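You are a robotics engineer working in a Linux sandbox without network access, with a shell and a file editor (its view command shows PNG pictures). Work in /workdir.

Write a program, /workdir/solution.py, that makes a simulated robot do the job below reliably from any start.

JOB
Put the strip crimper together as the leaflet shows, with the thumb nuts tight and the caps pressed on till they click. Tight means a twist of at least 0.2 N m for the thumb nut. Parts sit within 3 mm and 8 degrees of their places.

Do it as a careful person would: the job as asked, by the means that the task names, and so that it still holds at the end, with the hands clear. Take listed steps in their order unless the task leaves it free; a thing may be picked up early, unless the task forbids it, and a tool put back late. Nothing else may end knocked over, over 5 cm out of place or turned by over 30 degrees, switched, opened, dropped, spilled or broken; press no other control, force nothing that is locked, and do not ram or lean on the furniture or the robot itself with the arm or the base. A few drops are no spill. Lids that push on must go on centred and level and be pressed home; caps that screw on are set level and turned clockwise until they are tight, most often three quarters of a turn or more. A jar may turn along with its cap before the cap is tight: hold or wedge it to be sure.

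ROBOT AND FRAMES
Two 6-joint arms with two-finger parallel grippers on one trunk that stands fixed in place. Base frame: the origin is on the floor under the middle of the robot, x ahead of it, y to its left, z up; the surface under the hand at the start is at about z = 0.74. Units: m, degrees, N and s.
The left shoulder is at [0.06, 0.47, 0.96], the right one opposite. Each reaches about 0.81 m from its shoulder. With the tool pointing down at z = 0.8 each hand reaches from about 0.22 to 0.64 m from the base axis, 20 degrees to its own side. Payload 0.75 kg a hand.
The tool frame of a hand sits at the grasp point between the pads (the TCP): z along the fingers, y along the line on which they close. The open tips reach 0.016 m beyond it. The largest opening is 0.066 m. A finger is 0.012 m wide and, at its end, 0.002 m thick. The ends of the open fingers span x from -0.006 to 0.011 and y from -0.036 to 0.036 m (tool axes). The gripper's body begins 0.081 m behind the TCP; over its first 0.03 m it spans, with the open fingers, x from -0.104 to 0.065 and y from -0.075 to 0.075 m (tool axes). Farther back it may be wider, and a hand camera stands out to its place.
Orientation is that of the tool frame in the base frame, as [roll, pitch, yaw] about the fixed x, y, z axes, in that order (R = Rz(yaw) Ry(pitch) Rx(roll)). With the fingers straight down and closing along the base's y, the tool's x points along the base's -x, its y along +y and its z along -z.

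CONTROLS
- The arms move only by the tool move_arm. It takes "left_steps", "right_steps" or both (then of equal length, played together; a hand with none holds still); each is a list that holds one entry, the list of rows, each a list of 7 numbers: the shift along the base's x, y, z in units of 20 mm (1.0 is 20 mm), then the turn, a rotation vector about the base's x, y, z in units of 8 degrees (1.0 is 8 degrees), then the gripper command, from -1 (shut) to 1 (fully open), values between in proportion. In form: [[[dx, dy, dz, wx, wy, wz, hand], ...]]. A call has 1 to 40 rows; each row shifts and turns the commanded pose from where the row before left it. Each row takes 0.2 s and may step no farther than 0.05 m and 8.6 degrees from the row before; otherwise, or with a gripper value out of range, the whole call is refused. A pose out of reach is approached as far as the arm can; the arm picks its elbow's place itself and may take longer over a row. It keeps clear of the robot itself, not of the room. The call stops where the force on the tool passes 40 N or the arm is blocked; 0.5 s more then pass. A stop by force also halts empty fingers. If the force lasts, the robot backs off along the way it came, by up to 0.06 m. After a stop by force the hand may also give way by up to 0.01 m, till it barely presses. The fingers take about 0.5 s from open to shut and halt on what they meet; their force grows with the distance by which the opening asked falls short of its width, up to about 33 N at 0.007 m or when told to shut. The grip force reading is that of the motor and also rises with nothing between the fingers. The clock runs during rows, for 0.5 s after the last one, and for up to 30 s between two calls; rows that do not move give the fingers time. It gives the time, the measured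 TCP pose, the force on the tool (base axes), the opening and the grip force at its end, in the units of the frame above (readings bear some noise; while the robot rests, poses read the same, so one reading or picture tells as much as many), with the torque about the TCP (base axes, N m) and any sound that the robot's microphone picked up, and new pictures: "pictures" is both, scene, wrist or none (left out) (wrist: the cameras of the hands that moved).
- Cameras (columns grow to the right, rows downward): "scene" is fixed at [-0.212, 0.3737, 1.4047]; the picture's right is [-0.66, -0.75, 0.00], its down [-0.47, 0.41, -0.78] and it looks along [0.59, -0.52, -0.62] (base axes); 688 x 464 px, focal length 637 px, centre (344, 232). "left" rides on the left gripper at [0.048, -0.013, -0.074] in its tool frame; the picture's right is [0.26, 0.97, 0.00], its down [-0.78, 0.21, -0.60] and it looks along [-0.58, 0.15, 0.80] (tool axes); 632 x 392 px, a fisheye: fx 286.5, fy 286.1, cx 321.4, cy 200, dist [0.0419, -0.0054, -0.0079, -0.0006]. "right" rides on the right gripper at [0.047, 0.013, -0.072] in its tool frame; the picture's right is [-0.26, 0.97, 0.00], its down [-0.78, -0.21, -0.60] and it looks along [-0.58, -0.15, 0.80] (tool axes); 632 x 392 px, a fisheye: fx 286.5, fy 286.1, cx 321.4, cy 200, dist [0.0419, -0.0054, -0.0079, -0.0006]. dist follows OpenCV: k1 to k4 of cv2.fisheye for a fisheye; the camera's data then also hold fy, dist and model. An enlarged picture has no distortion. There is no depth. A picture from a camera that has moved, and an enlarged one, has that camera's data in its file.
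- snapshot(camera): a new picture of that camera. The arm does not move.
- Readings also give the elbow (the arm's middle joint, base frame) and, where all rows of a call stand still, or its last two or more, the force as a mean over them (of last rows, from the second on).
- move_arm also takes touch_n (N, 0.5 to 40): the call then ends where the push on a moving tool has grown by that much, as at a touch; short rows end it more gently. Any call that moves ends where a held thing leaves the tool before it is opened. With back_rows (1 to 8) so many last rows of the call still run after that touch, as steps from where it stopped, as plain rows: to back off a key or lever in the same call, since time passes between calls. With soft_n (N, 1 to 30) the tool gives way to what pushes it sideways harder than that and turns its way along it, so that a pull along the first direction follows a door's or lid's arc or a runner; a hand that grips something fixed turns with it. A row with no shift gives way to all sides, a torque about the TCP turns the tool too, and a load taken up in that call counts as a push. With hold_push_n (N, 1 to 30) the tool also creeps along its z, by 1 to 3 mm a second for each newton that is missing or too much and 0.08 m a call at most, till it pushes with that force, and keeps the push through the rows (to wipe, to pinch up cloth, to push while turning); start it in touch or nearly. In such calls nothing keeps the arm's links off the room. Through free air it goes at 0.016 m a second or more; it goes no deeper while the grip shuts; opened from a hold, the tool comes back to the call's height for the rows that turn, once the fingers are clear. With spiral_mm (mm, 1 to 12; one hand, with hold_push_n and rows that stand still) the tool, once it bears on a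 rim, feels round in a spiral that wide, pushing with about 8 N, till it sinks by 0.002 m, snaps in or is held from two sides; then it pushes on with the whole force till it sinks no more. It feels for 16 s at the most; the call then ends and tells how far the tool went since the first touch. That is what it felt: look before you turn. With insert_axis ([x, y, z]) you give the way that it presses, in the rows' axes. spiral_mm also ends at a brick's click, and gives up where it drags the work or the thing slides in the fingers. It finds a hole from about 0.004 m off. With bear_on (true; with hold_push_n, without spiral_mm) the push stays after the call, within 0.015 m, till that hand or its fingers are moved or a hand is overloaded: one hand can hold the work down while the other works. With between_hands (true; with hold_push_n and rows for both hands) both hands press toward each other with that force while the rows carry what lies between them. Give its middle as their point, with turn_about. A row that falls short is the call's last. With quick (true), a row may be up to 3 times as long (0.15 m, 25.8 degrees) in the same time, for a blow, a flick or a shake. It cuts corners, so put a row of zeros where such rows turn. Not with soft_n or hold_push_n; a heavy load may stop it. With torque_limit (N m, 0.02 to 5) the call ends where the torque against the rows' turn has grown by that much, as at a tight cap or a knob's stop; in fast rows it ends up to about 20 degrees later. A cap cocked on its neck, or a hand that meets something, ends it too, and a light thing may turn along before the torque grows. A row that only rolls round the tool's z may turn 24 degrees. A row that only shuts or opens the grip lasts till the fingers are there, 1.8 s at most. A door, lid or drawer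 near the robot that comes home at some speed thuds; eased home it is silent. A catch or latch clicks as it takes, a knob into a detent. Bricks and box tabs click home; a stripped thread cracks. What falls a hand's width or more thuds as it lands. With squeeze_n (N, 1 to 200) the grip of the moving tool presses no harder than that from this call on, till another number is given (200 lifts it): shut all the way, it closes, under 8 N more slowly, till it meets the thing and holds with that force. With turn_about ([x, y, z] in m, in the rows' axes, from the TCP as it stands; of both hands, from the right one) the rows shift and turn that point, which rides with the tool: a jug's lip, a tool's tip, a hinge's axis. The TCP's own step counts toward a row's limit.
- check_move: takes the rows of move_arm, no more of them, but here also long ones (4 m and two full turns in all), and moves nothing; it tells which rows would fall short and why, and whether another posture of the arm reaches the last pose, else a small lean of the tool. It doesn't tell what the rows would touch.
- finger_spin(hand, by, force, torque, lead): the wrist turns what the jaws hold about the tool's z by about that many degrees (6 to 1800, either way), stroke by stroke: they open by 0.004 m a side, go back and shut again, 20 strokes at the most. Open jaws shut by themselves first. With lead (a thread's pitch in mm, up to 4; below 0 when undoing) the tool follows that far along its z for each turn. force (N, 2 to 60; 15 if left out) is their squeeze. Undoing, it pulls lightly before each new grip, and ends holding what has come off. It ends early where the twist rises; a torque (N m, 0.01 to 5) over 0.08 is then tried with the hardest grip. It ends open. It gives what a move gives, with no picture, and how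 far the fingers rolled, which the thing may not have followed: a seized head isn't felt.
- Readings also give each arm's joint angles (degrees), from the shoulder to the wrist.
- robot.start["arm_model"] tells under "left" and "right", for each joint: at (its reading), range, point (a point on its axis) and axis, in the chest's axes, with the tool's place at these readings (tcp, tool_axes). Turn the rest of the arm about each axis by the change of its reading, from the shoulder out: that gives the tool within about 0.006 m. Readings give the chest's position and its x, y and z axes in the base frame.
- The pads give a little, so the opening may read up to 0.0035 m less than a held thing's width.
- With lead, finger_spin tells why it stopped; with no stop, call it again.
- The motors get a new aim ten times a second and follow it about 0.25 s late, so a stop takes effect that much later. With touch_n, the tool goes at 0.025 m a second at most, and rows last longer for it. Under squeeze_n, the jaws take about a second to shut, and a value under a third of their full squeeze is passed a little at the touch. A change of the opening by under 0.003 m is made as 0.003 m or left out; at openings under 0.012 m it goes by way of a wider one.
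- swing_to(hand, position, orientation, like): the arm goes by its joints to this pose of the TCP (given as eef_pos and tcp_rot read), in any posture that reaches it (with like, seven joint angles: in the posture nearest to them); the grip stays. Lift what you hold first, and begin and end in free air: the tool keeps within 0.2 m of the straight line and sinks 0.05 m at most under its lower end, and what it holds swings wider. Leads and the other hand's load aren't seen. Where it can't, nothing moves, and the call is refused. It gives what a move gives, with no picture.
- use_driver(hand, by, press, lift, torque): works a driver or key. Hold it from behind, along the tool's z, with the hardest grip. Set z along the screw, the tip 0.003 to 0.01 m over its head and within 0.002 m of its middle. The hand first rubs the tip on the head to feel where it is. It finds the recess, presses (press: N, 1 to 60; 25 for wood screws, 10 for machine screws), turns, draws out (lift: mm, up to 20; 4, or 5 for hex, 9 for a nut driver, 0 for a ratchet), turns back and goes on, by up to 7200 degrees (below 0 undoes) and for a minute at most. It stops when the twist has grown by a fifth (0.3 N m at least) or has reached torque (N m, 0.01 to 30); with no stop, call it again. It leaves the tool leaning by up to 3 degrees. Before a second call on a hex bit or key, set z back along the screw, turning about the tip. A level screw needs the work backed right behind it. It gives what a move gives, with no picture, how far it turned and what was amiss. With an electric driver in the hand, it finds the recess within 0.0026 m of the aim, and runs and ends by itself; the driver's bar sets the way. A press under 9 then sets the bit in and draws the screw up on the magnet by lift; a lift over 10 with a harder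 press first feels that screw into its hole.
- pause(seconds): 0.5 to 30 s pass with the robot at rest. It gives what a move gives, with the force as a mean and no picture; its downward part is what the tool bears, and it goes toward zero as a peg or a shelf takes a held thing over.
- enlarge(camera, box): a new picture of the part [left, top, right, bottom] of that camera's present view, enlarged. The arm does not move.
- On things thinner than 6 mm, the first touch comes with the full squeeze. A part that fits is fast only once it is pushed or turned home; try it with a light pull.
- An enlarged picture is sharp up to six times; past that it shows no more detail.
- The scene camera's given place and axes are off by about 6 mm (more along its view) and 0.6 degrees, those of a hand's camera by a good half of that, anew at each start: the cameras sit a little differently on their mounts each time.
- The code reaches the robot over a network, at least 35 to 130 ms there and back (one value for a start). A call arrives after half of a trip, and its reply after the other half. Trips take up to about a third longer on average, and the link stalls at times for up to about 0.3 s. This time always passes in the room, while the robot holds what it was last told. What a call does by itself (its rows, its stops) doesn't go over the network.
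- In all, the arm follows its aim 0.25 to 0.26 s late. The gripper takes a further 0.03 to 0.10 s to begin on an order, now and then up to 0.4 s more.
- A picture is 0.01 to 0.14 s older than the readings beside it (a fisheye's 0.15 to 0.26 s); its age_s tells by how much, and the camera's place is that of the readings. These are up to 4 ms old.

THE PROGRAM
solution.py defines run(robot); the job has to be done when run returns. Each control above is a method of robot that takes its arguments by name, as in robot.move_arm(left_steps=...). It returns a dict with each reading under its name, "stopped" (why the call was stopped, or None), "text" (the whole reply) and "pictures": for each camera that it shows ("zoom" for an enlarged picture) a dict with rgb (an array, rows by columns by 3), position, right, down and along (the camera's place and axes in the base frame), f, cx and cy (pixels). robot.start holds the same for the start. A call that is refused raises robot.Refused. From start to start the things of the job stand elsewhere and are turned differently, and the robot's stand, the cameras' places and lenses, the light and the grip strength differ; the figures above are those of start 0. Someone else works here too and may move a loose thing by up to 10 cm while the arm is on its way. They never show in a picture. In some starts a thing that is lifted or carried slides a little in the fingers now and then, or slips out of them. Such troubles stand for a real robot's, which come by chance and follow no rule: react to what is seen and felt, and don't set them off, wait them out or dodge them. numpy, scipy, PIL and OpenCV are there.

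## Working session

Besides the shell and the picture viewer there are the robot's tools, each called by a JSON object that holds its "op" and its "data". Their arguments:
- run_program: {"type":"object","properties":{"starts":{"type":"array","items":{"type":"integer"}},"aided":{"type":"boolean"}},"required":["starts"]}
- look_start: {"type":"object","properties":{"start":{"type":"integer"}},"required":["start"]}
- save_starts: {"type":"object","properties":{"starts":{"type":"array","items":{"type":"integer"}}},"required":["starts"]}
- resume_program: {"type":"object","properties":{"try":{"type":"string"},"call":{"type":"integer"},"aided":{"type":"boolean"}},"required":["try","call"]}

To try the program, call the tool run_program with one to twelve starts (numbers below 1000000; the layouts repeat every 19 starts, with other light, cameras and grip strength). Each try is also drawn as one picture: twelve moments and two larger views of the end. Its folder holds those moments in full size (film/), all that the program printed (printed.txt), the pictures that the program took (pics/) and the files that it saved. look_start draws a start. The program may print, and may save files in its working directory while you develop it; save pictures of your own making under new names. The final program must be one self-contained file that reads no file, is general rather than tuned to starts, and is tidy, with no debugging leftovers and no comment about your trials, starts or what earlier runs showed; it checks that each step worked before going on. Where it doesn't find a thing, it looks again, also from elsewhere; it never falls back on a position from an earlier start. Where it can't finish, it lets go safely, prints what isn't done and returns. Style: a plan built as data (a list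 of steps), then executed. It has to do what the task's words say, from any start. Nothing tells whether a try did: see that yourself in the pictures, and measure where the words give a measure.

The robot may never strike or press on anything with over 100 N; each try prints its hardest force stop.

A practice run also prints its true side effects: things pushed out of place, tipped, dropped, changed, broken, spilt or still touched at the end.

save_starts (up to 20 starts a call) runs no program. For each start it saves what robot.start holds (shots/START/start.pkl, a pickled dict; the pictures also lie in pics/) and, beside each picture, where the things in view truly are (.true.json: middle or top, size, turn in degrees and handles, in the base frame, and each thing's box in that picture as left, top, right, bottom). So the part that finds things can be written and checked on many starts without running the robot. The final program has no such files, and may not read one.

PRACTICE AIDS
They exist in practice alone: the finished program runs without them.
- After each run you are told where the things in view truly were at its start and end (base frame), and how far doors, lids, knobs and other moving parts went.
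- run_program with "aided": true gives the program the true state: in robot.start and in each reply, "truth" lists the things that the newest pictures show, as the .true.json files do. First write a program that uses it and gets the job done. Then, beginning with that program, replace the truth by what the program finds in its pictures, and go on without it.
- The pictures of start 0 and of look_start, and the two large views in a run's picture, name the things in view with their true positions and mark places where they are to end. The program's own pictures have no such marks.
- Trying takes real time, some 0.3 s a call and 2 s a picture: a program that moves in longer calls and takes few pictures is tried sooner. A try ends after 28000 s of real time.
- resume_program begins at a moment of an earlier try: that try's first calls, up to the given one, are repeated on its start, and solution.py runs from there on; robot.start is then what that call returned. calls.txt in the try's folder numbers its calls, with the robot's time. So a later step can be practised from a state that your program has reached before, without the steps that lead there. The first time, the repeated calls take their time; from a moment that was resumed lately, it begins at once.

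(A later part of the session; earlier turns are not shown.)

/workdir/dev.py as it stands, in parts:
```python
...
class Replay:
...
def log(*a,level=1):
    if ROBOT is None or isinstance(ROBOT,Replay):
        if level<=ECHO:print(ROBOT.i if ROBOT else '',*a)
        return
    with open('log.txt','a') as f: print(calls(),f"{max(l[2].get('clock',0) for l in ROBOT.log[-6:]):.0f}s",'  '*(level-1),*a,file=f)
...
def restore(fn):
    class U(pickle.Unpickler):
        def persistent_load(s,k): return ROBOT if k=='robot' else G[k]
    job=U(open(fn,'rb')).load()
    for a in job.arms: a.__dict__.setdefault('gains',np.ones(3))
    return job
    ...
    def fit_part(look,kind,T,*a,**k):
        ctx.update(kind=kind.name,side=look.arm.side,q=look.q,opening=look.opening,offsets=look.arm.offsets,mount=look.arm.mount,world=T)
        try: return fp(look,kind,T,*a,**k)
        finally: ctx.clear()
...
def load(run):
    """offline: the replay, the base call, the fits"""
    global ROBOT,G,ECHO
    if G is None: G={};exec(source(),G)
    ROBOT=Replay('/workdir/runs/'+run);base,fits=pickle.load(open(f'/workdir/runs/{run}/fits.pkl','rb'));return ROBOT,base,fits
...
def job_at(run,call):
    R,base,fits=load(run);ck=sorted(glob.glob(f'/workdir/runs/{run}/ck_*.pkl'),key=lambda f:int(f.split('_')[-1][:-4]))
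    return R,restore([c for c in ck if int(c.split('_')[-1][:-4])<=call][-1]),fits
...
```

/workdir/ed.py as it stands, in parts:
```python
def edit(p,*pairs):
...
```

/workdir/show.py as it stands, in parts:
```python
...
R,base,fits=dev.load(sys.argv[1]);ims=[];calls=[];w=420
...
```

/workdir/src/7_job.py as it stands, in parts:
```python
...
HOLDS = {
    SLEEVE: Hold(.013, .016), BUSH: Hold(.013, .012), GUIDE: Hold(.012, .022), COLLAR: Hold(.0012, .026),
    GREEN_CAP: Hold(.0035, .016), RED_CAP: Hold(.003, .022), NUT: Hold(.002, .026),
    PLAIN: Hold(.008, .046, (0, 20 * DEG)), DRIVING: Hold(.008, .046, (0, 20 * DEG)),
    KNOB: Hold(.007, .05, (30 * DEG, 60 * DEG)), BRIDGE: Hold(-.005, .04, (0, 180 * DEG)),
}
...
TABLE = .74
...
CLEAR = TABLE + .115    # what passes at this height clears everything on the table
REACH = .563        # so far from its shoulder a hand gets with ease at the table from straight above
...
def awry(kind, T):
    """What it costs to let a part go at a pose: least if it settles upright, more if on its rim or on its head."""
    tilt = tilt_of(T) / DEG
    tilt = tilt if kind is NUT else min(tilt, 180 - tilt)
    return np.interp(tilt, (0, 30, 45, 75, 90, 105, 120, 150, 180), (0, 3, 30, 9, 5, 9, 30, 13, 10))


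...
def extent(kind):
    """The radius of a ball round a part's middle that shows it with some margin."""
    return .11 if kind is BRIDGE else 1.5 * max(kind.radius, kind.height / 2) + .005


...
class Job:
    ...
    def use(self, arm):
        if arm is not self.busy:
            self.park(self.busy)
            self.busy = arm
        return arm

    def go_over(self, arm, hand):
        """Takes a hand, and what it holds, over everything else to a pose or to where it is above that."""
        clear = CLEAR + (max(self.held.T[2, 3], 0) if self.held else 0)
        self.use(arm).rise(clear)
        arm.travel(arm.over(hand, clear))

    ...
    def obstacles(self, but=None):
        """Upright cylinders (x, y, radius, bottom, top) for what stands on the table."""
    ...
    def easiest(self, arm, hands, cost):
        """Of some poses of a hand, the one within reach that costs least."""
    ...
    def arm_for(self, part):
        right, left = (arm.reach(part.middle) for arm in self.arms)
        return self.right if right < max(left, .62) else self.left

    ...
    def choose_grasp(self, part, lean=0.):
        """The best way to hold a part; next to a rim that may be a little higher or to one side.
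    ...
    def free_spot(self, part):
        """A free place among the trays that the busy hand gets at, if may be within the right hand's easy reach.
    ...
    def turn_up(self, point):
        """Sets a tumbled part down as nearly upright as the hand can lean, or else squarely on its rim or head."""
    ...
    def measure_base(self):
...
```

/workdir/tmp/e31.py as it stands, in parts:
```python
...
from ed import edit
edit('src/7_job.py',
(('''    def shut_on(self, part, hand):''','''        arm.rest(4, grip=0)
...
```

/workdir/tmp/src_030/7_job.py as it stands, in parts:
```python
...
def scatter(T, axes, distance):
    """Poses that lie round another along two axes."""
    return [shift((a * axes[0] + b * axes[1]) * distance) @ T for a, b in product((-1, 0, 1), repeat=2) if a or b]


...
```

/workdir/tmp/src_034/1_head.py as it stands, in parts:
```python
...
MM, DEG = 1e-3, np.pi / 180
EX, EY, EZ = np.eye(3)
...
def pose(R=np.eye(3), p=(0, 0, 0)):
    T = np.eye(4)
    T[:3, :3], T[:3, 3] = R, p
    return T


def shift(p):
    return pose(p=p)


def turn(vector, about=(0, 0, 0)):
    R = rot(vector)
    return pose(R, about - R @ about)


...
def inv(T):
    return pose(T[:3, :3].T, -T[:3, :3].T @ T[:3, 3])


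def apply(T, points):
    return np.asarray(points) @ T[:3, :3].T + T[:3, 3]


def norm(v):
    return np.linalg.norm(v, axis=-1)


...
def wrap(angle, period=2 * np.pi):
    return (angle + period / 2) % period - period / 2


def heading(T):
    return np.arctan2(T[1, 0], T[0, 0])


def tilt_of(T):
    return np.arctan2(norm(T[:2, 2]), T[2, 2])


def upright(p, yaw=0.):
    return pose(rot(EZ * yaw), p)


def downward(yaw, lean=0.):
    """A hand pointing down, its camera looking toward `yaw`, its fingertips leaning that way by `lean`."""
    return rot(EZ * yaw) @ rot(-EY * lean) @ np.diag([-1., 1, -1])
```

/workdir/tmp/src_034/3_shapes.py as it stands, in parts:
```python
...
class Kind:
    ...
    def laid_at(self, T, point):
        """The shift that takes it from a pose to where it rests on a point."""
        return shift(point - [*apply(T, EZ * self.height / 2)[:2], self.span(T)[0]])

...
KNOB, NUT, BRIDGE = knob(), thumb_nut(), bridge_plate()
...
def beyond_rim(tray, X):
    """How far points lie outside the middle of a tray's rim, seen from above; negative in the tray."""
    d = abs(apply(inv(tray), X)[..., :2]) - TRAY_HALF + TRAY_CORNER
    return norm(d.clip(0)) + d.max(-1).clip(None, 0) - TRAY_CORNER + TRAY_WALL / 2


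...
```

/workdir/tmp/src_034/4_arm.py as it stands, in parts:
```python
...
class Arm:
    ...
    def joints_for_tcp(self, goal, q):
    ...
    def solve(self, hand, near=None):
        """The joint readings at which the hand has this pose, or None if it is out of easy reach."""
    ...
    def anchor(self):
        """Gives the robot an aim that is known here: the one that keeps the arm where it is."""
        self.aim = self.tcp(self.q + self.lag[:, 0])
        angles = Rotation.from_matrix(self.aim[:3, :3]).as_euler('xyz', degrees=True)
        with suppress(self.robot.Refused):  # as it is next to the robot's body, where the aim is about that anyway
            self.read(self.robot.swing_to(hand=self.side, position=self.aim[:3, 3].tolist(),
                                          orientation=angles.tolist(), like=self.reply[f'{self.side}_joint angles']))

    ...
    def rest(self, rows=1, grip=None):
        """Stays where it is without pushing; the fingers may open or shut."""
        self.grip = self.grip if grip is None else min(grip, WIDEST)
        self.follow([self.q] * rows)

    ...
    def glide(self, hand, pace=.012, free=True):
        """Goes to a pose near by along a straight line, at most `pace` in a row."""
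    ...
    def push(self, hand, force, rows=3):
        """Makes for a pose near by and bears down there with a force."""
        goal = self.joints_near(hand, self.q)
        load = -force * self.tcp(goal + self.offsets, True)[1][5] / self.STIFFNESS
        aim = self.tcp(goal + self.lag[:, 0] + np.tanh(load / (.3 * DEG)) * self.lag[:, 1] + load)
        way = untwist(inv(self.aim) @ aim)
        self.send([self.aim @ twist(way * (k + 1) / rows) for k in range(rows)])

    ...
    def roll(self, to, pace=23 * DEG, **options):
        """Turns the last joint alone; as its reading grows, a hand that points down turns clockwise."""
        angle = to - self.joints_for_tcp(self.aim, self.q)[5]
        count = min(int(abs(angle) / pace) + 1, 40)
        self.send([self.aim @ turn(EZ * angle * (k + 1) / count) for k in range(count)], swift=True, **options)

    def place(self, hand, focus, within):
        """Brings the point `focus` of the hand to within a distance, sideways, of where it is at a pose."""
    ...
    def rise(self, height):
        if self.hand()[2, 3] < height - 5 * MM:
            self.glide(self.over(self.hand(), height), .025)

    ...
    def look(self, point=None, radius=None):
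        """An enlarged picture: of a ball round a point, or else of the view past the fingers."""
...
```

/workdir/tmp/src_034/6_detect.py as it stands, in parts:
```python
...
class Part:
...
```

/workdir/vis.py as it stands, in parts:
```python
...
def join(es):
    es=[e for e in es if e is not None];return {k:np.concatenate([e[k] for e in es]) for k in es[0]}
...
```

```bash
cd /workdir && for p in 409:867 415:933 417:1085 419:934 420:1226; do s=${p%:*}; c=${p#*:}; echo == $p; grep -vE "follow|place \[|down \[" runs/034_start$s/log.txt | awk -v c=$c '$1>=c-7 && $1<=c+12' | cut -c1-150; done; for s in 406 409 412 413 414 415 416 417 418 419 420 421; do echo -n "$s: "; grep " shut " runs/034_start$s/log.txt | tail -3 | awk '{printf "%s ", $NF}'; echo; done
```

```text
== 409:867
861 1099s  twists [0.22, 0.12, 0.31, 0.27, 0.19, 0.33, 0.33, 0.37]
861 1099s  stroke True [-4.3 -3.8 41.2] [5.1 5.1 0.4] [0.34] 
866 1104s  check 0.21 [-0.1  0.3 -0.  -1.1 -1.3  1.7]
867 1104s  check 0.26 [-0.4  0.3  0.3  0.7 -0.7  5.6]
867 1104s  TROUBLE the thumb nut is not in its place
872 1113s  base 0.85 267 [ 0.02  0.06  1.01 -3.66 -2.18  1.09]
872 1113s  base 0.85 259 [ 0.08  0.03  1.   -3.64 -2.17  1.11]
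872 1113s    base 0.14 257 [  0.14  -0.06  -2.48 -18.23 -14.97   0.62]
872 1113s    base 0.53 275 [  0.1   -0.05   1.02 -17.2   -2.41   1.46]
872 1113s    base 0.11 257 [  0.13  -0.06   2.3  -14.1   12.67  -0.05]
872 1113s    base 0.18 257 [  0.13  -0.06  -1.59  -2.39 -15.45   0.33]
872 1113s    base 0.17 258 [ 0.13 -0.05 -0.08 -3.33 12.37  0.63]
872 1113s    base 0.19 260 [  0.13  -0.06  -1.9    6.91 -15.19   0.48]
872 1113s    base 0.46 263 [ 0.12 -0.03  1.03  6.39 -2.01  1.23]
872 1113s    base 0.1 267 [ 0.13 -0.06 -1.65  4.39 11.81  0.12]
874 1116s  base 0.84 230 [ 0.01  0.02  0.39  0.96  0.29 -0.56]
875 1116s  check 1 [ 0.  -0.1  0.5 -0.7  0.  -0.8]
875 1116s  === step 14 thumb nut
875 1116s  far 0.558
878 1120s  spot [0.28  0.031 0.74 ] 0.6
878 1120s  grasp thumb nut left yaw -27 lean 0  cost 0.0
== 415:933
927 1139s  twists [0.27, 0.29, 0.4, 0.3, 0.4]
927 1139s  stroke True [-0.6  4.5 41. ] [-4.1 -3.4  0.6] [0.37] 
932 1144s  check 0.37 [ 0.1  0.1 -2.3 -2.5  0.6  0.4]
933 1144s  check 0.51 [ 0.1 -0.1  1.2 -3.1  1.2  2.4]
933 1144s  TROUBLE the thumb nut is not in its place
938 1152s  base 0.9 208 [ 0.02 -0.01  1.36 -0.21  2.55  0.46]
938 1152s  base 0.91 217 [ 0.04  0.01  1.37 -0.2   2.55  0.48]
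938 1152s    base 0.12 206 [ 0.04  0.03  0.18 -7.9  -8.7  -0.05]
938 1152s    base 0.58 214 [  0.03   0.03   1.33 -10.9    2.29   0.42]
938 1152s    base 0.12 211 [  0.03   0.02  -1.14 -11.57  18.07   0.18]
938 1152s    base 0.22 215 [  0.03   0.05   0.11   0.66 -11.31   0.18]
938 1152s    base 0.27 217 [ 0.03  0.02  1.31 -0.37 12.65  0.5 ]
938 1152s    base 0.11 205 [ 0.04  0.03  1.21 11.69 -8.   -0.07]
938 1152s    base 0.55 216 [ 0.01  0.04  1.34 16.34  2.94  0.52]
938 1152s    base 0.12 209 [ 0.03  0.03 -1.35 11.71 15.74 -0.63]
940 1155s  base 0.88 191 [-0.   -0.06  0.11  0.52 -0.09 -0.28]
941 1155s  check 1 [ 0.1  0.1  7.3 -0.1 -0.  -0.8]
941 1155s  === step 15 knob
941 1155s  far 0.466
943 1158s  grasp knob right yaw -83 lean 0  cost 0.0
== 417:1085
1079 1288s  twists [0.15, 0.14, 0.16, 0.18, 0.21, 0.24, 0.25, 0.26, 0.27, 0.27, 0.22, 0.21, 0.21, 0.21, 0.19, 0.17, 0.16, 0.15, 0.14]
1079 1288s  stroke True [ 4.6 11.2 41.9] [0.1 0.1 0.1] [0.25 0.28 0.25 0.27] 
1084 1293s  check 0.15 [-0.1 -0.1 -3.   1.4 -1.5 -0.3]
1085 1293s  check 0.19 [-0.1 -0.1  3.3  0.2  0.2 10.1]
1085 1293s  TROUBLE the thumb nut is not in its place
1090 1301s  base 0.88 268 [ 0.07 -0.02 -3.86  2.82  5.67 -0.03]
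1090 1301s  base 0.94 257 [ 0.1  -0.02 -3.85  2.81  5.67 -0.  ]
1090 1301s    base 0.13 261 [ 0.09 -0.01 -6.41 -8.31 -7.74  0.06]
1090 1301s    base 0.49 262 [ 0.08 -0.05 -3.83 -3.72  6.11 -0.06]
1090 1301s    base 0.12 263 [ 0.08 -0.01 -4.98 -2.75 19.23  0.58]
1090 1301s    base 0.22 255 [ 0.08 -0.02 -5.99  2.36 -9.06 -0.35]
1090 1301s    base 0.19 258 [ 0.09 -0.01 -5.16  4.42 19.68 -0.27]
1090 1301s    base 0.21 248 [ 0.08 -0.02 -6.68 15.97 -6.35 -0.02]
1090 1301s    base 0.55 260 [ 0.09 -0.03 -3.82 20.61  4.49  0.12]
1090 1301s    base 0.15 258 [ 0.09 -0.02 -6.61 19.35 18.06 -0.28]
1092 1304s  base 0.91 164 [-0.14  0.01 -0.05 -1.12 -1.35  0.24]
1093 1304s  check 1 [-0.2 -0.1 -1.   0.4  0.6 -0.7]
1093 1304s  === step 14 thumb nut
1093 1304s  far 0.516
1096 1310s  spot [ 0.275 -0.088  0.74 ] 0.6
1096 1310s  grasp thumb nut left yaw -38 lean 14  cost 0.0
== 419:934
928 1165s  twists [0.29, 0.22, 0.28, 0.33, 0.32, 0.37]
928 1165s  stroke True [ 3.2  3.8 40.4] [-8.1 -6.9 -0.8] [0.34] 
933 1170s  check 0.37 [ 0.   0.   1.   0.6 -2.  -1.2]
934 1170s  check 0.26 [-0.   0.3  0.6  1.9 -1.8  0.8]
934 1170s  TROUBLE the thumb nut is not in its place
939 1178s  base 0.89 260 [-0.04 -0.01 -1.47  2.19  1.05  0.01]
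939 1178s  base 0.89 257 [ 0.    0.   -1.46  2.18  1.05  0.03]
939 1178s    base 0.11 258 [  0.05   0.02  -1.11 -10.83 -12.21  -0.16]
939 1178s    base 0.44 259 [ 0.06  0.02 -1.47 -8.55  1.23  0.48]
939 1178s    base 0.14 261 [ 0.05  0.02  0.5  -5.25 13.87  0.27]
939 1178s    base 0.27 256 [  0.04   0.03  -0.66   1.66 -12.04  -0.34]
939 1178s    base 0.23 256 [ 0.05  0.03 -0.23  1.98 14.35 -0.49]
939 1178s    base 0.14 258 [  0.05   0.02   1.66  16.95 -14.54  -0.24]
939 1178s    base 0.51 257 [ 0.05  0.02 -1.48 15.87  0.62  0.46]
939 1178s    base 0.14 257 [ 0.06  0.03 -1.19 13.04 12.95 -0.35]
941 1181s  base 0.85 144 [-0.06  0.01  0.   -1.16  0.91  0.43]
942 1181s  check 1 [-0.1  0.  -0.9  0.3  0.2 -1.3]
942 1181s  === step 14 thumb nut
942 1181s  far 0.528
945 1186s  spot [ 0.275 -0.023  0.74 ] 0.6
945 1186s  grasp thumb nut left yaw -32 lean 0  cost 0.0
== 420:1226
1220 1554s  twists [0.21, 0.25, 0.22, 0.33, 0.34, 0.36]
1220 1554s  stroke True [ 1.3 -4.4 40.3] [-9.2 -6.2 -0.5] [0.34] 
1225 1559s  check 0.21 [ 0.1  0.1  5.1  2.6 -0.5  0.1]
1226 1559s  check 0.17 [-0.1 -0.1  3.7  0.  -0.3  2.1]
1226 1559s  TROUBLE the thumb nut is not in its place
1231 1567s  base 0.94 194 [-0.02  0.06 -1.52  0.2  -2.32 -0.57]
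1231 1567s  base 0.96 219 [-0.03  0.12 -1.52  0.21 -2.33 -0.63]
1231 1567s    base 0.25 207 [  0.02   0.1    2.53  -8.59 -16.65   0.08]
1231 1567s    base 0.63 216 [  0.04   0.11  -1.53 -12.94  -1.96  -0.9 ]
1231 1567s    base 0.19 213 [ 0.01  0.11 -1.73 -5.93 12.3  -0.14]
1231 1567s    base 0.28 219 [  0.01   0.11  -1.24  -0.19 -11.85  -0.48]
1231 1567s    base 0.31 215 [ 0.    0.09 -1.43  0.51 12.27 -0.57]
1231 1567s    base 0.13 214 [  0.01   0.1    1.94   9.92 -17.73   0.23]
1231 1567s    base 0.5 221 [ 0.    0.11 -1.53 11.63 -2.61 -0.87]
1231 1567s    base 0.19 220 [ 0.02  0.11 -1.32 13.18 11.8  -0.35]
1233 1570s  base 0.91 170 [ 0.01 -0.03  0.09  0.71 -0.01  0.54]
1234 1570s  check 1 [-0.  -0.  -1.6 -0.1 -0.3 -0.8]
1234 1570s  === step 15 knob
1234 1570s  far 0.56
1236 1573s  grasp knob right yaw 21 lean 0  cost 0.0
406: 32.6 33.4 32.7 
409: 32.6 33.2 33.4 
412: 33.2 33.1 33.0 
413: 32.8 32.8 32.9 
414: 20.6 21.2 21.2 
415: 32.9 33.3 32.4 
416: 29.9 30.2 30.1 
417: 20.8 21.2 21.4 
418: 27.0 27.6 26.9 
419: 33.0 32.8 32.9 
420: 33.8 32.8 32.9 
421: 20.1 20.0 20.2 
```

```bash
cd /workdir && for s in 417 414; do echo == $s; grep -E "twists|=== step 1[2-5]" runs/034_start$s/log.txt | cut -c1-160 | sed 's/0\././g; s/, / /g'; done; cat exp_torque3.py; cat tmp/chk8.py
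```

```text
== 417
596 727s  === step 12 thumb nut
797 970s  twists [.22 .25 .22 .31 .26 .33 .32 .3 .31 .2 .16 .3 .29 .21 .21 .1 .23 .18 .11]
819 990s  twists [.19 .22 .2 .28 .25 .29 .29 .29 .32 .34 .36]
824 995s  === step 13 thumb nut
989 1209s  twists [.23 .24 .24 .25 .26 .23 .24 .21 .17 .16 .14 .19 .13 .12 .12 .11 .16 .17 .17]
1019 1235s  twists [.17 .18 .21 .31 .29 .21 .35 .22 .21 .23 .17 .15 .21 .15 .11 .23 .02 .09 .19]
1048 1261s  twists [.13 .17 .19 .23 .24 .23 .24 .25 .25 .21 .26 .18 .19 .17 .15 .19 .15 .1 .12]
1079 1288s  twists [.15 .14 .16 .18 .21 .24 .25 .26 .27 .27 .22 .21 .21 .21 .19 .17 .16 .15 .14]
1093 1304s  === step 14 thumb nut
1266 1520s  twists [.16 .16 .22 .2 .18 .14 .2 .17 .18 .16 .24 .14 .25 .1 .15 .15 .19 .2 .28]
1295 1546s  twists [.19 .12 .19 .2 .14 .18 .25 .21 .18 .15 .19 .16 .17 .19 .16 .14 .1 .17 .22]
1323 1571s  twists [.13 .14 .1 .18 .18 .2 .18 .21 .22 .18 .17 .18 .21 .18 .11 .13 .12 .1 .13]
1351 1595s  twists [.16 .15 .11 .12 .14 .21 .15 .18 .24 .25 .19 .19 .29 .18 .13 .16 .24 .24 .22]
1378 1619s  twists [.16 .15 .11 .14 .13 .15 .18 .13 .17 .17 .25 .17 .16 .21 .18 .17 .15 .12 .14]
1408 1645s  twists [.16 .13 .11 .08 .14 .11 .16 .21 .2 .24 .26 .27 .21 .2 .19 .2 .18 .21 .2]
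1413 1650s  === step 15 knob
== 414
526 649s  === step 12 thumb nut
701 874s  twists [.1 .17 .26 .16 .18 .14 .12 .11 .09 .21 .07 .07 .17 .12 .21 .14 .11 .2 .33]
728 899s  twists [.11 .19 .25 .25 .31 .17 .29 .15 .21 .15 .16 .09 .18 .08 .1 .08 .16 .22 .22]
757 926s  twists [.08 .13 .14 .15 .18 .17 .35 .14 .15 .14 .21 .09 .11 .23 .14 .18 .09 .12 .2]
785 951s  twists [.16 .18 .08 .18 .19 .13 .3 .16 .26 .26 .13 .21 .1 .15 .02 .17 .08 .22 .18]
814 977s  twists [.04 .13 .03 .07 .19 .14 .23 .18 .32 .16 .14 .27 .14 .28 .07 .21 .21 .14 .14]
819 982s  === step 13 thumb nut
975 1195s  twists [.19 .24 .29 .26 .26 .22 .2 .16 .21 .17 .17 .14 .19 .2 .23 .31 .25 .26 .3]
1002 1220s  twists [.18 .24 .26 .26 .24 .3 .23 .22 .13 .16 .09 .15 .13 .19 .09 .21 .23 .29 .27]
1029 1244s  twists [.15 .3 .28 .31 .25 .21 .28 .26 .23 .22 .22 .21 .18 .15 .17 .21 .19 .23 .28]
1034 1249s  === step 14 thumb nut
1226 1503s  twists [.1 .13 .14 .17 .16 .18 .19 .24 .23 .22 .3 .23 .11 .23 .14 .09 .13 .12 .22]
1254 1529s  twists [.16 .15 .16 .14 .18 .18 .22 .2 .22 .23 .27 .23 .25 .23 .21 .2 .24 .16 .16]
1283 1555s  twists [.17 .15 .19 .15 .13 .15 .16 .17 .19 .18 .23 .23 .24 .25 .21 .23 .23 .15 .16]
1312 1581s  twists [.17 .2 .22 .15 .2 .15 .14 .15 .17 .21 .22 .24 .23 .21 .27 .3 .25 .26 .23]
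1317 1586s  === step 15 knob
def run(robot):
    job=dev.restore(RESUME);arm=job.right;job.use(arm)
    part=[p for p in job.fitted if p.kind is NUT][-1];T=job.base@part.T;T=upright(T[:3,3],heading(T))
    arm.grip=.037;job.go_over(arm,shift(EZ*.02)@job.round_nut(T))
    T,m=regrip(job,T,6*MM,-2*MM,0.)
    state=dict(T=T,total=0.)
    def track(tag):
        T0=state['T']
        fit=fit_part(arm.look(apply(T0,EZ*.007),extent(NUT)),NUT,T0,[DEG,DEG,5*DEG,.001,.001,.001],.001,(),NUT.period/2)
        state['total']-=wrap(heading(fit.T)-heading(T0),NUT.period)/DEG;state['T']=upright(fit.T[:3,3],heading(fit.T))
        log('   tw ',tag,'q5',round(arm.q[5]/DEG,1),'nut',round(state['total'],1),'tw',arm.twist,'lag',round(lag(arm),2),'m',round(fit.match,2),'op',arm.opening)
    track('start');a=arm.q[5]/DEG
    for k in range(22):
        a-=2.5;arm.roll(a*DEG);track('back')
    for k in range(34):
        a+=2.5;arm.roll(a*DEG);track('fwd')
    job.let_go();arm.rise(CLEAR)
import sys;sys.path.insert(0,'/workdir')
import dev,numpy as np,glob,os,re
for d in sorted(glob.glob('/workdir/runs/%s_*'%sys.argv[1])):
    R,base,fits=dev.load(os.path.basename(d))
    free=[];out=[];n=0
    for l in open(d+'/log.txt'):
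        w=l.split()
        if len(w)>3 and w[2]=='stroke':
            c=int(w[0]);n+=1
            if w[3]=='False' and re.search(r'\[\]',l): free.append(R.log[c][2]['right_moment'][2])
            last=re.findall(r'\[([^\]]*)\]',l)
        if len(w)>3 and w[2]=='===' and n:
            out.append(f"n{n} free {np.mean(free) if free else 0:.2f}±{np.std(free) if free else 0:.2f} z{float(last[0].split()[2]):.1f} tw[{' '.join(last[2].split())}]");free=[];n=0
    print(os.path.basename(d),' | '.join(out))
```

```bash
cd /workdir && cat exp_torque.py exp_resume.py; ls runs/034_start417/ck_* | tail -8; python3 - <<'E'
import pickle
L=pickle.load(open('/workdir/runs/034_start417/log.pkl','rb'))
for c in (1400,1409): print(L[c][0],{k:(v if 'steps' not in k else len(v[0])) for k,v in L[c][1].items()},L[c][2]['text'][:900],'\n')
E
```

```text
def lag(arm): return (arm.joints_for_tcp(arm.aim,arm.q)[5]-arm.q[5])/DEG
def regrip(job,T,h,x,q5=-STROKE):
    arm=job.right
    if job.held: job.let_go(ROOM)
    arm.glide(shift(EZ*.012)@job.round_nut(T));arm.roll(q5)
    fit=fit_part(arm.look(apply(T,EZ*.007),extent(NUT)),NUT,T,[2*DEG,2*DEG,5*DEG,.002,.002,.002],.002,scatter(T,(EX,EY),.002),NUT.period/2)
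    T=upright(fit.T[:3,3],heading(fit.T));T[2,3]=(T[2,3]+job.base[2,3]+.041)/2
    yaw=heading(arm.hand())+np.pi
    hand=shift(T[:3,3])@pose(downward(yaw),EZ*h)@shift(-EX*x)
    job.shut_on(Part(NUT,T),hand)
    return T,fit.match
def sweep(arm,n=16):
    start=arm.q[5];tw=[];lg=[];p=arm.tcp(arm.q)[:3,3]
    for k in range(n):
        arm.roll(start+(2+1.4*k)*DEG);tw.append(arm.twist);lg.append(lag(arm))
    log('   tw ',' '.join(f'{v:5.2f}' for v in tw),'mean',round(np.mean(tw[2:]),2))
    log('   lag',' '.join(f'{v:5.2f}' for v in lg),'drift',((arm.tcp(arm.q)[:3,3]-p)/MM).round(1),arm.force)
def run(robot):
    job=dev.restore(RESUME);arm=job.right;job.use(arm)
    part=[p for p in job.fitted if p.kind is NUT][-1];T=job.base@part.T;T=upright(T[:3,3],heading(T))
    arm.grip=.037;job.go_over(arm,shift(EZ*.02)@job.round_nut(T))
    for h,x in CONFIGS:
        try:
            T,m=regrip(job,T,h*MM,x*MM)
            log('CONFIG',h,x,'match',round(m,2),'held',(job.held.T[:3,3]/MM).round(1),'nut yaw',round(heading(T)/DEG,1),'op',arm.opening,arm.reply['right_grasp_force'])
            sweep(arm)
        except Trouble as t:
            log('TROUBLE',t);arm.anchor()
    job.let_go();arm.rise(CLEAR)
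UPTO=17
def run(robot):
    job=dev.restore(RESUME)
    for i in range(len(job.fitted),UPTO):
        checkpoint(job,i);job.carry_out(PLAN[i])
    checkpoint(job,'end')
runs/034_start417/ck_548.pkl
runs/034_start417/ck_566.pkl
runs/034_start417/ck_596.pkl
runs/034_start417/ck_633.pkl
runs/034_start417/ck_64.pkl
runs/034_start417/ck_79.pkl
runs/034_start417/ck_824.pkl
runs/034_start417/ck_865.pkl
move_arm {'right_steps': 1} clock: 1638.6
left_eef_pos: [0.3023, 0.419, 0.9729]
left_tcp_rot: [-179.3, 4.0, -180.0]
left_ft_force: [0.1, -0.7, -0.7]
left_moment: [0.03, -0.02, -0.02]
left_opening: 0.0367
left_grasp_force: 0.0
left_joint angles: [12.0, -21.2, 0.0, 128.5, -0.1, 68.6, 11.9]
left_elbow: [0.0079, 0.481, 1.2611]
right_eef_pos: [0.3737, -0.1986, 0.8189]
right_tcp_rot: [-179.0, -0.8, 3.7]
right_ft_force: [0.5, 0.4, 0.8]
right_moment: [-0.05, 0.13, 0.26]
right_opening: 0.0246
right_grasp_force: 21.5
right_joint angles: [40.7, 24.4, 0.0, 104.8, 0.5, 49.4, -143.4]
right_elbow: [0.195, -0.354, 1.2079]
right joints allow a turn about the tool's z of: [310.0, -30.0]
chest position: [-0.0001, 0.0, 0.96]
chest axes: [[1.0, 0.0, 0.0], [0.0, 1.0, 0.0], [0.0, 0.0, 1.0]] 

move_arm {'right_steps': 2} clock: 1645.8
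left_eef_pos: [0.3023, 0.419, 0.9729]
left_tcp_rot: [-179.3, 4.0, -180.0]
left_ft_force: [-0.7, 0.1, 0.1]
left_moment: [-0.01, 0.02, 0.0]
left_opening: 0.0367
left_grasp_force: 0.1
left_joint angles: [12.0, -21.2, 0.0, 128.5, -0.1, 68.6, 11.9]
left_elbow: [0.0079, 0.481, 1.2611]
right_eef_pos: [0.3731, -0.1978, 0.819]
right_tcp_rot: [-178.8, -0.6, -7.7]
right_ft_force: [3.8, 3.3, 0.6]
right_moment: [-0.31, 0.18, 0.02]
right_opening: 0.0246
right_grasp_force: 20.6
right_joint angles: [40.8, 24.4, 0.0, 104.9, 0.4, 49.4, -131.8]
right_elbow: [0.195, -0.354, 1.209]
right joints allow a turn about the tool's z of: [300.0, -40.0]
chest position: [-0.0001, 0.0, 0.96]
chest axes: [[1.0, 0.0, 0.0], [0.0, 1.0, 0.0], [0.0, 0.0, 1.0]] 
```

```bash
cd /workdir && cat > tmp/chk26.py <<'E'
"""twist by the roll joint's lag in the tightening sweeps"""
import sys;sys.path.insert(0,'/workdir')
import pickle,re,numpy as np
for run in sys.argv[1:]:
    L=pickle.load(open(f'/workdir/runs/{run}/log.pkl','rb'));print(run)
    for l in open(f'/workdir/runs/{run}/log.txt'):
        w=l.split()
        if len(w)>3 and w[2]=='===' and 'nut' in l: print(' --')
        if len(w)>3 and w[2]=='twists':
            c=int(w[0]);tw=np.array(eval(l[l.index('['):]));n=len(tw)
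            q=np.array([L[i][2]['right_joint angles'][6] for i in range(c-n,c+1)])
            lag=q[0]+2+1.4*np.arange(n)-q[1:]
            print('  ',c,' '.join(f'{v:4.1f}' for v in lag),f'| tw-.128lag {np.mean(tw-.128*lag):.3f}±{np.std(tw-.128*lag):.3f} peak {.128*lag.max()+np.mean(tw-.128*lag):.2f}')
E
python3 tmp/chk26.py 034_start417 034_start414 034_start421 034_start418
```

```text
034_start417
 --
   797  1.1  1.0  1.3  1.3  1.3  1.5  1.7  1.5  1.8  0.9  1.0  1.1  1.0  1.0  0.6  0.3  0.6  0.7  0.0 | tw-.128lag 0.105±0.036 peak 0.34
   819  0.8  0.9  1.1  1.3  1.1  1.6  1.6  1.7  1.4  1.7  2.0 | tw-.128lag 0.099±0.022 peak 0.35
 --
   989  1.1  0.9  1.0  0.9  0.8  0.7  0.9  0.6  0.8  0.5  0.6  0.5  0.4  0.3 -0.1  0.1  0.3  0.2  0.3 | tw-.128lag 0.114±0.027 peak 0.25
   1019  0.7  0.8  0.7  1.5  1.1  1.0  1.4  1.1  0.8  1.0  0.6  0.5  1.0  0.3  0.5  0.7 -0.1  0.0  0.7 | tw-.128lag 0.098±0.032 peak 0.29
   1048  0.6  0.6  0.7  1.0  0.9  0.9  1.0  1.2  0.7  0.9  0.8  0.5  0.7  0.7  0.5  0.5  0.3 -0.1  0.2 | tw-.128lag 0.107±0.024 peak 0.26
   1079  0.6  0.3  0.6  0.7  1.0  0.8  1.2  1.2  1.1  1.2  0.8  0.6  0.6  0.9  0.6  0.5  0.6  0.4  0.3 | tw-.128lag 0.105±0.019 peak 0.26
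 --
   1266  1.5  1.3  1.5  1.5  1.4  1.2  1.5  1.4  1.2  1.2  1.0  1.1  1.0  0.9  1.1  1.3  1.3  1.5  1.8 | tw-.128lag 0.016±0.039 peak 0.25
   1295  1.5  1.5  1.7  1.7  1.8  1.8  2.1  2.0  1.7  1.9  1.5  1.8  1.4  1.4  1.4  1.3  1.3  1.3  1.4 | tw-.128lag -0.031±0.035 peak 0.24
   1323  1.2  1.1  1.1  1.3  1.3  1.4  1.7  1.6  1.7  1.4  1.6  1.3  1.8  1.6  1.7  1.4  1.3  1.1  1.0 | tw-.128lag -0.019±0.031 peak 0.21
   1351  1.1  1.2  0.6  1.2  1.0  1.3  1.2  1.4  1.7  1.7  1.5  1.5  2.0  1.6  1.9  1.5  1.6  1.7  1.4 | tw-.128lag 0.004±0.036 peak 0.26
   1378  1.1  0.9  1.1  0.9  1.2  1.0  1.1  1.1  1.3  1.5  1.9  1.7  1.4  1.6  1.4  1.4  1.1  0.9  0.9 | tw-.128lag 0.002±0.023 peak 0.24
   1408  1.2  1.4  1.1  0.9  1.1  1.1  1.1  1.4  1.5  1.7  1.7  1.9  2.0  1.6  1.5  1.5  1.3  1.6  1.3 | tw-.128lag 0.001±0.027 peak 0.26
034_start414
 --
   701  1.8  1.8  2.5  1.8  1.8  1.8  1.3  1.7  1.7  1.6  1.6  1.1  1.6  1.5  1.8  1.9  1.7  2.0  2.1 | tw-.128lag -0.067±0.048 peak 0.25
   728  1.5  1.6  2.2  2.1  2.1  1.5  2.4  1.6  2.1  1.5  1.9  1.5  1.4  1.6  1.6  1.6  1.6  2.0  2.1 | tw-.128lag -0.051±0.043 peak 0.26
   757  1.2  1.6  1.4  1.6  2.2  1.7  2.6  2.0  1.7  1.9  1.7  1.4  1.1  1.8  1.4  1.4  1.4  1.6  1.7 | tw-.128lag -0.054±0.039 peak 0.28
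   785  1.4  1.7  1.2  1.8  2.0  1.8  2.1  1.5  2.1  1.8  1.7  2.0  1.1  1.7  1.1  1.7  1.2  1.9  1.8 | tw-.128lag -0.047±0.038 peak 0.22
   814  1.1  1.4  1.5  1.3  1.9  1.5  1.9  1.9  2.1  1.8  1.9  1.9  1.4  1.8  1.1  1.8  2.0  1.7  1.3 | tw-.128lag -0.048±0.052 peak 0.22
 --
   975  1.9  2.1  2.0  2.2  1.9  1.9  1.9  1.9  1.8  1.7  1.7  1.8  2.0  2.3  2.2  2.7  2.8  2.5  2.6 | tw-.128lag -0.045±0.035 peak 0.31
   1002  2.0  2.3  2.2  2.0  2.2  2.0  2.3  1.8  1.1  1.7  1.1  1.3  1.0  1.6  1.4  1.6  1.8  2.3  2.3 | tw-.128lag -0.025±0.032 peak 0.27
   1029  2.0  2.5  2.5  2.4  2.3  2.1  2.1  2.0  2.0  2.0  1.7  1.6  1.5  1.4  1.7  1.6  1.9  2.1  1.9 | tw-.128lag -0.023±0.032 peak 0.30
 --
   1226  0.8  0.9  1.1  1.1  1.2  1.3  1.6  1.4  1.7  1.6  1.9  1.5  0.8  1.3  1.2  0.6  0.7  0.9  0.9 | tw-.128lag 0.024±0.030 peak 0.27
   1254  0.8  1.0  0.8  0.8  0.9  0.8  1.4  1.3  1.4  1.4  1.3  1.6  1.4  1.2  1.4  0.9  1.0  1.0  1.0 | tw-.128lag 0.055±0.026 peak 0.26
   1283  1.2  1.1  0.8  1.1  0.9  1.1  0.8  1.3  1.2  1.4  1.3  1.6  1.6  1.6  1.6  1.5  1.2  1.3  1.2 | tw-.128lag 0.028±0.027 peak 0.23
   1312  1.4  1.3  1.0  0.8  1.0  0.7  1.1  0.7  1.2  1.3  1.4  1.3  1.6  1.5  1.6  1.8  1.6  1.4  1.2 | tw-.128lag 0.048±0.028 peak 0.28
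034_start421
 --
   714  1.5  1.2  1.7  1.8  1.7  1.5  1.4  1.2  1.1  0.9  1.2  0.9  1.3  0.8  1.2  1.4  1.8  1.2  1.6 | tw-.128lag 0.055±0.063 peak 0.29
   742  0.9  1.3  1.2  1.7  1.3  1.8  1.6  1.0  1.7  1.2  1.6  1.5  1.3  0.8  0.9  1.0  1.0  1.1  1.7 | tw-.128lag 0.035±0.065 peak 0.27
 --
   920  1.4  1.4  1.4  1.3  1.3  1.2  1.0  0.7  0.7  1.2  0.7  0.8  0.9  1.1  1.6  1.6  1.5  1.6  1.8 | tw-.128lag 0.098±0.043 peak 0.33
   947  1.3  1.0  1.4  1.3  1.6  1.5  1.4  1.3  1.1  1.4  1.0  0.6  0.8  0.7  0.9  1.3  1.2  1.2  1.5 | tw-.128lag 0.108±0.041 peak 0.31
   975  1.0  1.0  1.3  1.4  1.6  1.7  1.4  1.5  1.4  1.5  1.5  1.5  1.2  1.2  1.2  1.0  1.2  1.4  1.4 | tw-.128lag 0.051±0.025 peak 0.27
 --
   1170  1.1  1.3  1.1  1.4  1.3  1.8  1.9  2.0  1.8  2.1  1.8  1.7  1.8  1.7  1.0  1.2  1.6  0.7  1.0 | tw-.128lag 0.035±0.047 peak 0.30
   1199  1.3  1.3  0.8  1.4  1.3  1.5  1.9  1.8  1.8  1.4  2.0  2.1  2.1  1.9  1.6  1.5  1.4  0.9  1.3 | tw-.128lag 0.048±0.045 peak 0.32
034_start418
 --
   675  1.4  1.3  1.4  1.3  1.6  1.9  1.5  2.3  1.6  2.3  2.2  2.1  2.5  1.6  1.5  2.2  1.8  1.2  1.7 | tw-.128lag -0.026±0.052 peak 0.29
   703  1.4  0.9  0.8  1.0  1.4  1.2  0.7  1.6  1.9  1.8  2.1  2.1  1.2  1.7  2.1  1.3  1.6  1.2  1.2 | tw-.128lag 0.010±0.053 peak 0.28
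 --
   844  1.9  2.0  2.2  2.1 | tw-.128lag 0.068±0.042 peak 0.35
 --
   1075  0.9  0.9  0.9  0.8  1.0  0.9  1.3  1.4  1.3  1.5  1.4  1.4  1.3  1.0  1.3  1.3  0.9  0.9  1.0 | tw-.128lag 0.023±0.045 peak 0.21
   1103  1.0  0.7  1.0  0.7  0.7  0.7  1.0  1.0  1.2  1.3  1.3  1.1  1.1  1.3  1.0  0.9  1.0  1.0  0.8 | tw-.128lag 0.021±0.039 peak 0.19
   1130  1.0  0.6  0.2  0.6  0.2  0.2  0.3  0.5  0.3  0.8  1.0  1.2  1.3  1.1  0.9  0.9  0.7  0.7  0.3 | tw-.128lag 0.089±0.037 peak 0.25
   1157  0.7  0.7  0.7  0.5  0.1  0.3  0.4  0.5  0.3  0.8  0.8  0.7  1.4  0.9  0.8  0.8  0.8  0.5  0.6 | tw-.128lag 0.082±0.035 peak 0.26
```

```bash
cd /workdir && ls -d runs/02[567]*; for d in runs/025* runs/026*; do echo == $d; grep -E "CONFIG| tw " $d/log.txt | cut -c1-150 | sed 's/ 0\./ ./g' | head -44; done
```

```text
runs/025_start233
runs/026_start233
runs/027_start233
== runs/025_start233
941 1194s  CONFIG 6 -3.4 match 1 held [-3.2  .   5.9] nut yaw -48.0 op .0247 29.1
957 1207s     tw   .20  .25  .21  .19  .20  .19  .17  .15  .12  .11  .12  .08  .19  .15  .22  .27 mean .17
965 1216s  CONFIG 2 -3.4 match 1 held [-3.2  .   1.7] nut yaw -49.8 op .0247 29.1
981 1229s     tw   .24  .27  .27  .23  .20  .21  .14  .17  .14  .14  .12  .05  .14  .17  .26  .24 mean .18
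989 1238s  CONFIG 4 -3.4 match 1 held [-3.6  .   3.7] nut yaw -51.1 op .0247 28.9
1005 1251s     tw   .21  .30  .25  .27  .24  .22  .22  .18  .21  .13  .09  .04  .07  .14  .17  .25 mean .18
1014 1261s  CONFIG 9 -3.4 match 1 held [-2.3  .   8.7] nut yaw -52.9 op .0247 29.0
1030 1274s     tw   .18  .30  .25  .34  .27  .29  .25  .20  .19  .14  .15  .13  .14  .13  .13  .19 mean .2
1037 1281s  CONFIG 11 -3.4 match 1 held [-4.5  .  11.2] nut yaw -43.8 op .0245 29.1
1053 1294s     tw   .21  .26  .27  .34  .27  .30  .35  .26  .16  .20  .10  .14  .14  .31  .23  .30 mean .24
1062 1304s  CONFIG 6 -1.5 match 1 held [-2.2  .   6.8] nut yaw -44.9 op .0245 29.0
1078 1316s     tw   .22  .25  .36  .31  .41  .34  .28  .27  .35  .21  .16  .15  .22  .11  .08  .08 mean .24
1086 1325s  CONFIG 2 -1.5 match 1 held [-1.6  .   1.8] nut yaw -46.7 op .0245 28.7
1102 1338s     tw   .18  .24  .34  .26  .32  .40  .30  .29  .29  .27  .20  .18  .14  .13  .09  .12 mean .24
1110 1347s  CONFIG 4 -1.5 match 1 held [-2.1  .   4.2] nut yaw -47.5 op .0245 28.7
1126 1360s     tw   .21  .19  .20  .27  .24  .27  .30  .39  .28  .23  .20  .20  .18  .17  .11  .07 mean .22
1133 1368s  CONFIG 9 -1.5 match 1 held [-2.6  .   8.1] nut yaw -49.3 op .0245 29.4
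1149 1381s     tw   .17  .19  .25  .28  .30  .36  .36  .47  .35  .45  .32  .40  .17  .14  .13  .25 mean .3
1156 1388s  CONFIG 11 -1.5 match 1 held [-2.3  .  11.7] nut yaw -49.5 op .0245 29.1
1172 1401s     tw   .12  .16  .19  .26  .25  .38  .32  .45  .29  .52  .50  .45  .37  .40  .09  .21 mean .33
1180 1410s  CONFIG 6 1.0 match 1 held [1.5 .  5.9] nut yaw -51.2 op .0245 29.2
1196 1423s     tw   .13  .21  .12  .17  .23  .23  .30  .29  .36  .29  .29  .25  .24  .30  .17  .21 mean .25
1205 1433s  CONFIG 2 1.0 match 1 held [1.5 .  1.7] nut yaw -53.1 op .0245 29.5
1221 1446s     tw   .16  .23  .10  .18  .19  .23  .25  .29  .29  .30  .30  .28  .29  .27  .27  .22 mean .25
1230 1456s  CONFIG 4 1.0 match 1 held [0.4 .  3.4] nut yaw -53.0 op .0245 29.3
1246 1469s     tw   .17  .18  .14  .20  .19  .23  .26  .37  .29  .30  .29  .35  .26  .24  .22  .19 mean .25
1254 1478s  CONFIG 9 1.0 match 1 held [2.3 .  8.2] nut yaw -54.3 op .0245 29.0
1270 1491s     tw   .14  .17  .13  .12  .15  .18  .20  .25  .29  .30  .30  .34  .35  .32  .37  .25 mean .25
1277 1498s  CONFIG 11 1.0 match 1 held [ .1  .  11.7] nut yaw -54.6 op .0245 29.3
1293 1511s     tw   .10  .12  .13  .08  .17  .10  .15  .19  .20  .29  .26  .15  .21  .12  .11  .12 mean .16
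== runs/026_start233
943 1196s  CONFIG 6 -3.4 None match 1 held [-3.   .   6.6] nut yaw -48.0 op .025 17.1
962 1212s     tw   .15  .19  .12  .15  .15  .15  .14  .11  .09  .16  .13  .10  .15  .15  .18  .20  .20  .13  .11 mean .14
972 1223s  CONFIG 6 -2.2 None match 1 held [-2.7  .   6.5] nut yaw -49.1 op .025 19.3
991 1239s     tw   .14  .17  .14  .09  .12  .10  .07  .07  .08  .08  .05  .06  .10  .12  .12  .19  .11  .13  .11 mean .1
1002 1251s  CONFIG 6 -1.2 None match 1 held [-1.   .   5.5] nut yaw -49.5 op .025 19.2
1021 1266s     tw   .19  .16  .17  .15  .13  .16  .14  .12  .11  .10  .10  .11  .13  .17  .16  .22  .18  .19  .15 mean .15
1032 1278s  CONFIG 8 -2.2 None match 1 held [-3.   .   7.7] nut yaw -50.0 op .025 18.6
1051 1293s     tw   .19  .15  .13  .15  .14  .15  .15  .11  .09  .06  .12  .12  .12  .10  .14  .15  .18  .13  .12 mean .13
1060 1303s  CONFIG 8 -1.2 None match 1 held [-0.7  .   7.7] nut yaw -50.1 op .025 19.0
1079 1319s     tw   .18  .19  .19  .14  .17  .15  .14  .16  .13  .08  .13  .15  .12  .17  .17  .22  .17  .18  .23 mean .16
1089 1330s  CONFIG 6 -0.2 None match 1 held [-1.9  .   6.8] nut yaw -51.6 op .025 19.4
1108 1346s     tw   .22  .17  .17  .14  .13  .09  .10  .12  .10  .04  .05  .08  .10  .15  .13  .16  .18  .16  .13 mean .12
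1117 1356s  CONFIG 6 -1.6 (1, .22) match 1 held [-2.  .  6.] nut yaw -50.9 op .025 19.1
1118 1364s     tw  turned 27.4 .15 drift [-0.1  .7  .4] None
1128 1376s  CONFIG 6 -1.6 (1, .27) match 1 held [-1.2  .   5.3] nut yaw -51.7 op .025 19.6
1129 1385s     tw  turned 27.4 .16 drift [-0.6  .8  .3] None
1138 1395s  CONFIG 6 -1.6 (4, .27) match 1 held [-1.3  .   5.8] nut yaw -52.3 op .025 18.3
1139 1398s     tw  turned 27.3 .15 drift [-1.   .7 -0. ] None
1149 1409s  CONFIG 6 -1.6 (4, .33) match 1 held [-1.   .   5.6] nut yaw -52.2 op .0247 18.8
1150 1412s     tw  turned 27.1 .19 drift [-1.4  1.1 -0.2] None
1159 1422s  CONFIG 6 -1.6 (14, .33) match 1 held [-1.6  .   5.4] nut yaw -51.7 op .0247 19.4
1160 1423s     tw  turned 27.0 .2 drift [-1.6  .2  . ] None
1170 1434s  CONFIG 6 -1.6 (14, .4) match 1 held [-1.9  .   5.2] nut yaw -52.6 op .025 18.9
1171 1436s     tw  turned 27.0 .15 drift [-0.9  .4 -0. ] None
1181 1447s  CONFIG 6 -1.6 None match 1 held [-0.3  .   5.6] nut yaw -52.6 op .0247 19.1
1200 1463s     tw   .23  .23  .18  .22  .10  .13  .10  .12  .15  .13  .12  .15  .18  .13  .14  .16  .20  .20  .28 mean .16
```

```bash
cd /workdir && python3 - <<'E'
from ed import edit
edit('src/7_job.py',
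("(0, 3, 30, 9, 5, 9, 30, 13, 10))","(0, 4, 40, 16, 12, 16, 40, 24, 20))"))
E
cat > tmp/chk27.py <<'E'
"""geometric rehearsal of turning tumbled parts up: rounds needed"""
import sys;sys.path.insert(0,'/workdir')
import dev,numpy as np,time,glob
dev.ECHO=0;rng=np.random.default_rng(int(sys.argv[1]))
for run in sys.argv[2:]:
    cks=[int(l.split()[0]) for l in open(f'/workdir/runs/{run}/log.txt') if '=== step 14' in l]
    R,job,fits=dev.job_at(run,cks[0]);G=dev.G;globals().update({k:G[k] for k in 'inv upright HOLDS Part Trouble heading apply norm DEG NUT turn EZ EY TABLE tilt_of beyond_rim REACH'.split()})
    job.loose=[p for p in job.loose if p.kind is not NUT];job.missed={}
    last={}
    job.go_over=lambda arm,hand: (last.update(hand=hand),setattr(arm,'q',arm.solve(hand)))
    for a in job.arms: a.place=a.glide=lambda *a,**k: None
    job.let_go=lambda *a: None;job.miss=lambda *a: None
    for trial in range(4):
        job.blocked=[]
        while True:
            p=np.array([rng.uniform(.25,.5),rng.uniform(-.4,.3),TABLE]);ob=job.obstacles()
            if (norm(ob[:,:2]-p[:2])-ob[:,2]).min()>.016 and all(abs(beyond_rim(t,p))>.017 for t in job.trays): break
        p[2]+=.004*any(beyond_rim(t,p)<0 for t in job.trays)
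        T=turn(EZ*rng.uniform(0,6.3))@turn(EY*rng.choice([90,180])*DEG);T=NUT.laid_at(T,p)@T;out=[f'{run[-3:]} {p[:2].round(2)} {tilt_of(T)/DEG:.0f}:'];t=time.time()
        for k in range(7):
            part=Part(NUT,T,1.,True);arm=job.busy=job.arm_for(part)
            try:
                point=job.free_spot(part);hand=job.choose_grasp(part);arm.q=arm.solve(hand)
                job.held=Part(NUT,inv(hand)@T,tumbled=True);job.turn_up(point)
            except Trouble as e: out.append(str(e));break
            T=last['hand']@job.held.T;tilt=tilt_of(T)/DEG;out.append(f'{arm.side[0]}{np.arcsin(-hand[2,0])/DEG:.0f}>{point[0]:.2f},{point[1]:.2f} {tilt:.0f}')
            if tilt<33: break
            T=turn(EZ*np.arctan2(T[1,2],T[0,2]))@turn(EY*(90 if tilt<135 else 180)*DEG);T=NUT.laid_at(T,point)@T
        print(*out,f'| {time.time()-t:.0f}s',sep='  ',flush=True)
E
cat > exp_top.py <<'E'
def run(robot):
    job=dev.restore(RESUME);arm=job.right;job.use(arm);state={}
    def track(tag):
        T0=state['T']
        fit=fit_part(arm.look(apply(T0,EZ*.007),extent(NUT)),NUT,T0,[DEG,DEG,5*DEG,.001,.001,.001],.0015,(),True)
        state['total']-=wrap(heading(fit.T)-heading(T0),NUT.period)/DEG;state['T']=upright(fit.T[:3,3],heading(fit.T))
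        log('   tw ',tag,'q5',round(arm.q[5]/DEG,1),'nut',round(state['total'],1),'tw',arm.twist,'m',round(fit.match,2),'at',(apply(inv(arm.hand()),fit.T[:3,3])/MM).round(1),'op',arm.opening,arm.force)
    for n,force,x,width,back,fwd in CONFIGS:
        try:
            part=[p for p in job.fitted if p.kind is NUT][n];T=job.base@part.T;T=upright(T[:3,3],heading(T))
            arm.grip=width*MM
            hands=[shift(T[:3,3])@pose(downward(yaw*DEG),EZ*.014)@shift(-EX*x*MM) for yaw in range(0,360,20)]
            hand=job.easiest(arm,hands,lambda h:0)
            job.go_over(arm,hand);job.measure_base();T=job.base@part.T;hand=shift(T[:3,3])@pose(hand[:3,:3],EZ*.014)@shift(-EX*x*MM)
            arm.glide(shift(EZ*.006)@hand)
            fit=fit_part(arm.look(apply(T,EZ*.007),extent(NUT)),NUT,T,[2*DEG,2*DEG,5*DEG,.002,.002,.002],.002,scatter(T,(EX,EY),.002),True)
            T=upright(fit.T[:3,3],heading(fit.T));hand=shift(T[:3,3])@pose(hand[:3,:3],EZ*.014)@shift(-EX*x*MM)
            arm.place(shift(EZ*.0015)@hand,(0,0,0),.6*MM);state.update(T=T,total=0.)
            log('CONFIG',n,force,x,width,round(fit.match,2));track('over')
            for f in 4,force/2,force: arm.push(hand,f);track('push')
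            a=arm.joints_for_tcp(arm.aim,arm.q)[5]/DEG
            for k in range(back): a-=2.5;arm.roll(a*DEG);track('back')
            for k in range(fwd): a+=2.5;arm.roll(a*DEG);track('fwd')
        except (Trouble,robot.Refused) as t:
            log('TROUBLE',t);arm.anchor()
        arm.rest(3);arm.rise(CLEAR)
E
mkdir -p tmp/src_t && cp src/*.py tmp/src_t/ && (SRC=/workdir/tmp/src_t OMP_NUM_THREADS=1 nohup python3 tmp/chk27.py 1 034_start{419,412,413,414,415,416,417,418,420,421,406,409} > tmp/chk27.txt 2>&1 &) ; sleep 45; cat tmp/chk27.txt; python3 build.py resume 034_start417 1413 "CONFIGS=[(2,28,-1.7,19,0,16),(1,28,-1.7,19,16,22)]" exp_top.py
```

```text
419 [0.38 0.27] 180:  l-35>0.28,-0.02 100  r33>0.28,-0.29 20  | 6s
419 [ 0.33 -0.1 ] 180:  r-35>0.28,-0.29 100  r25>0.28,-0.29 30  | 8s
419 [0.26 0.13] 180:  l-35>0.28,-0.02 100  r33>0.28,-0.29 20  | 6s
419 [ 0.32 -0.06] 90:  r-15>0.28,-0.29 30  | 3s
412 [0.49 0.11] 180:  l-35>0.35,-0.01 100  r-15>0.35,-0.28 30  | 7s
412 [ 0.38 -0.32] 90:  r-40>0.38,-0.32 5  | 2s
412 [ 0.48 -0.37] 180:  r-35>0.48,-0.37 100  r-14>0.48,-0.37 30  | 4s
412 [0.27 0.05] 90:  r-23>0.32,-0.28 20  | 3s
```

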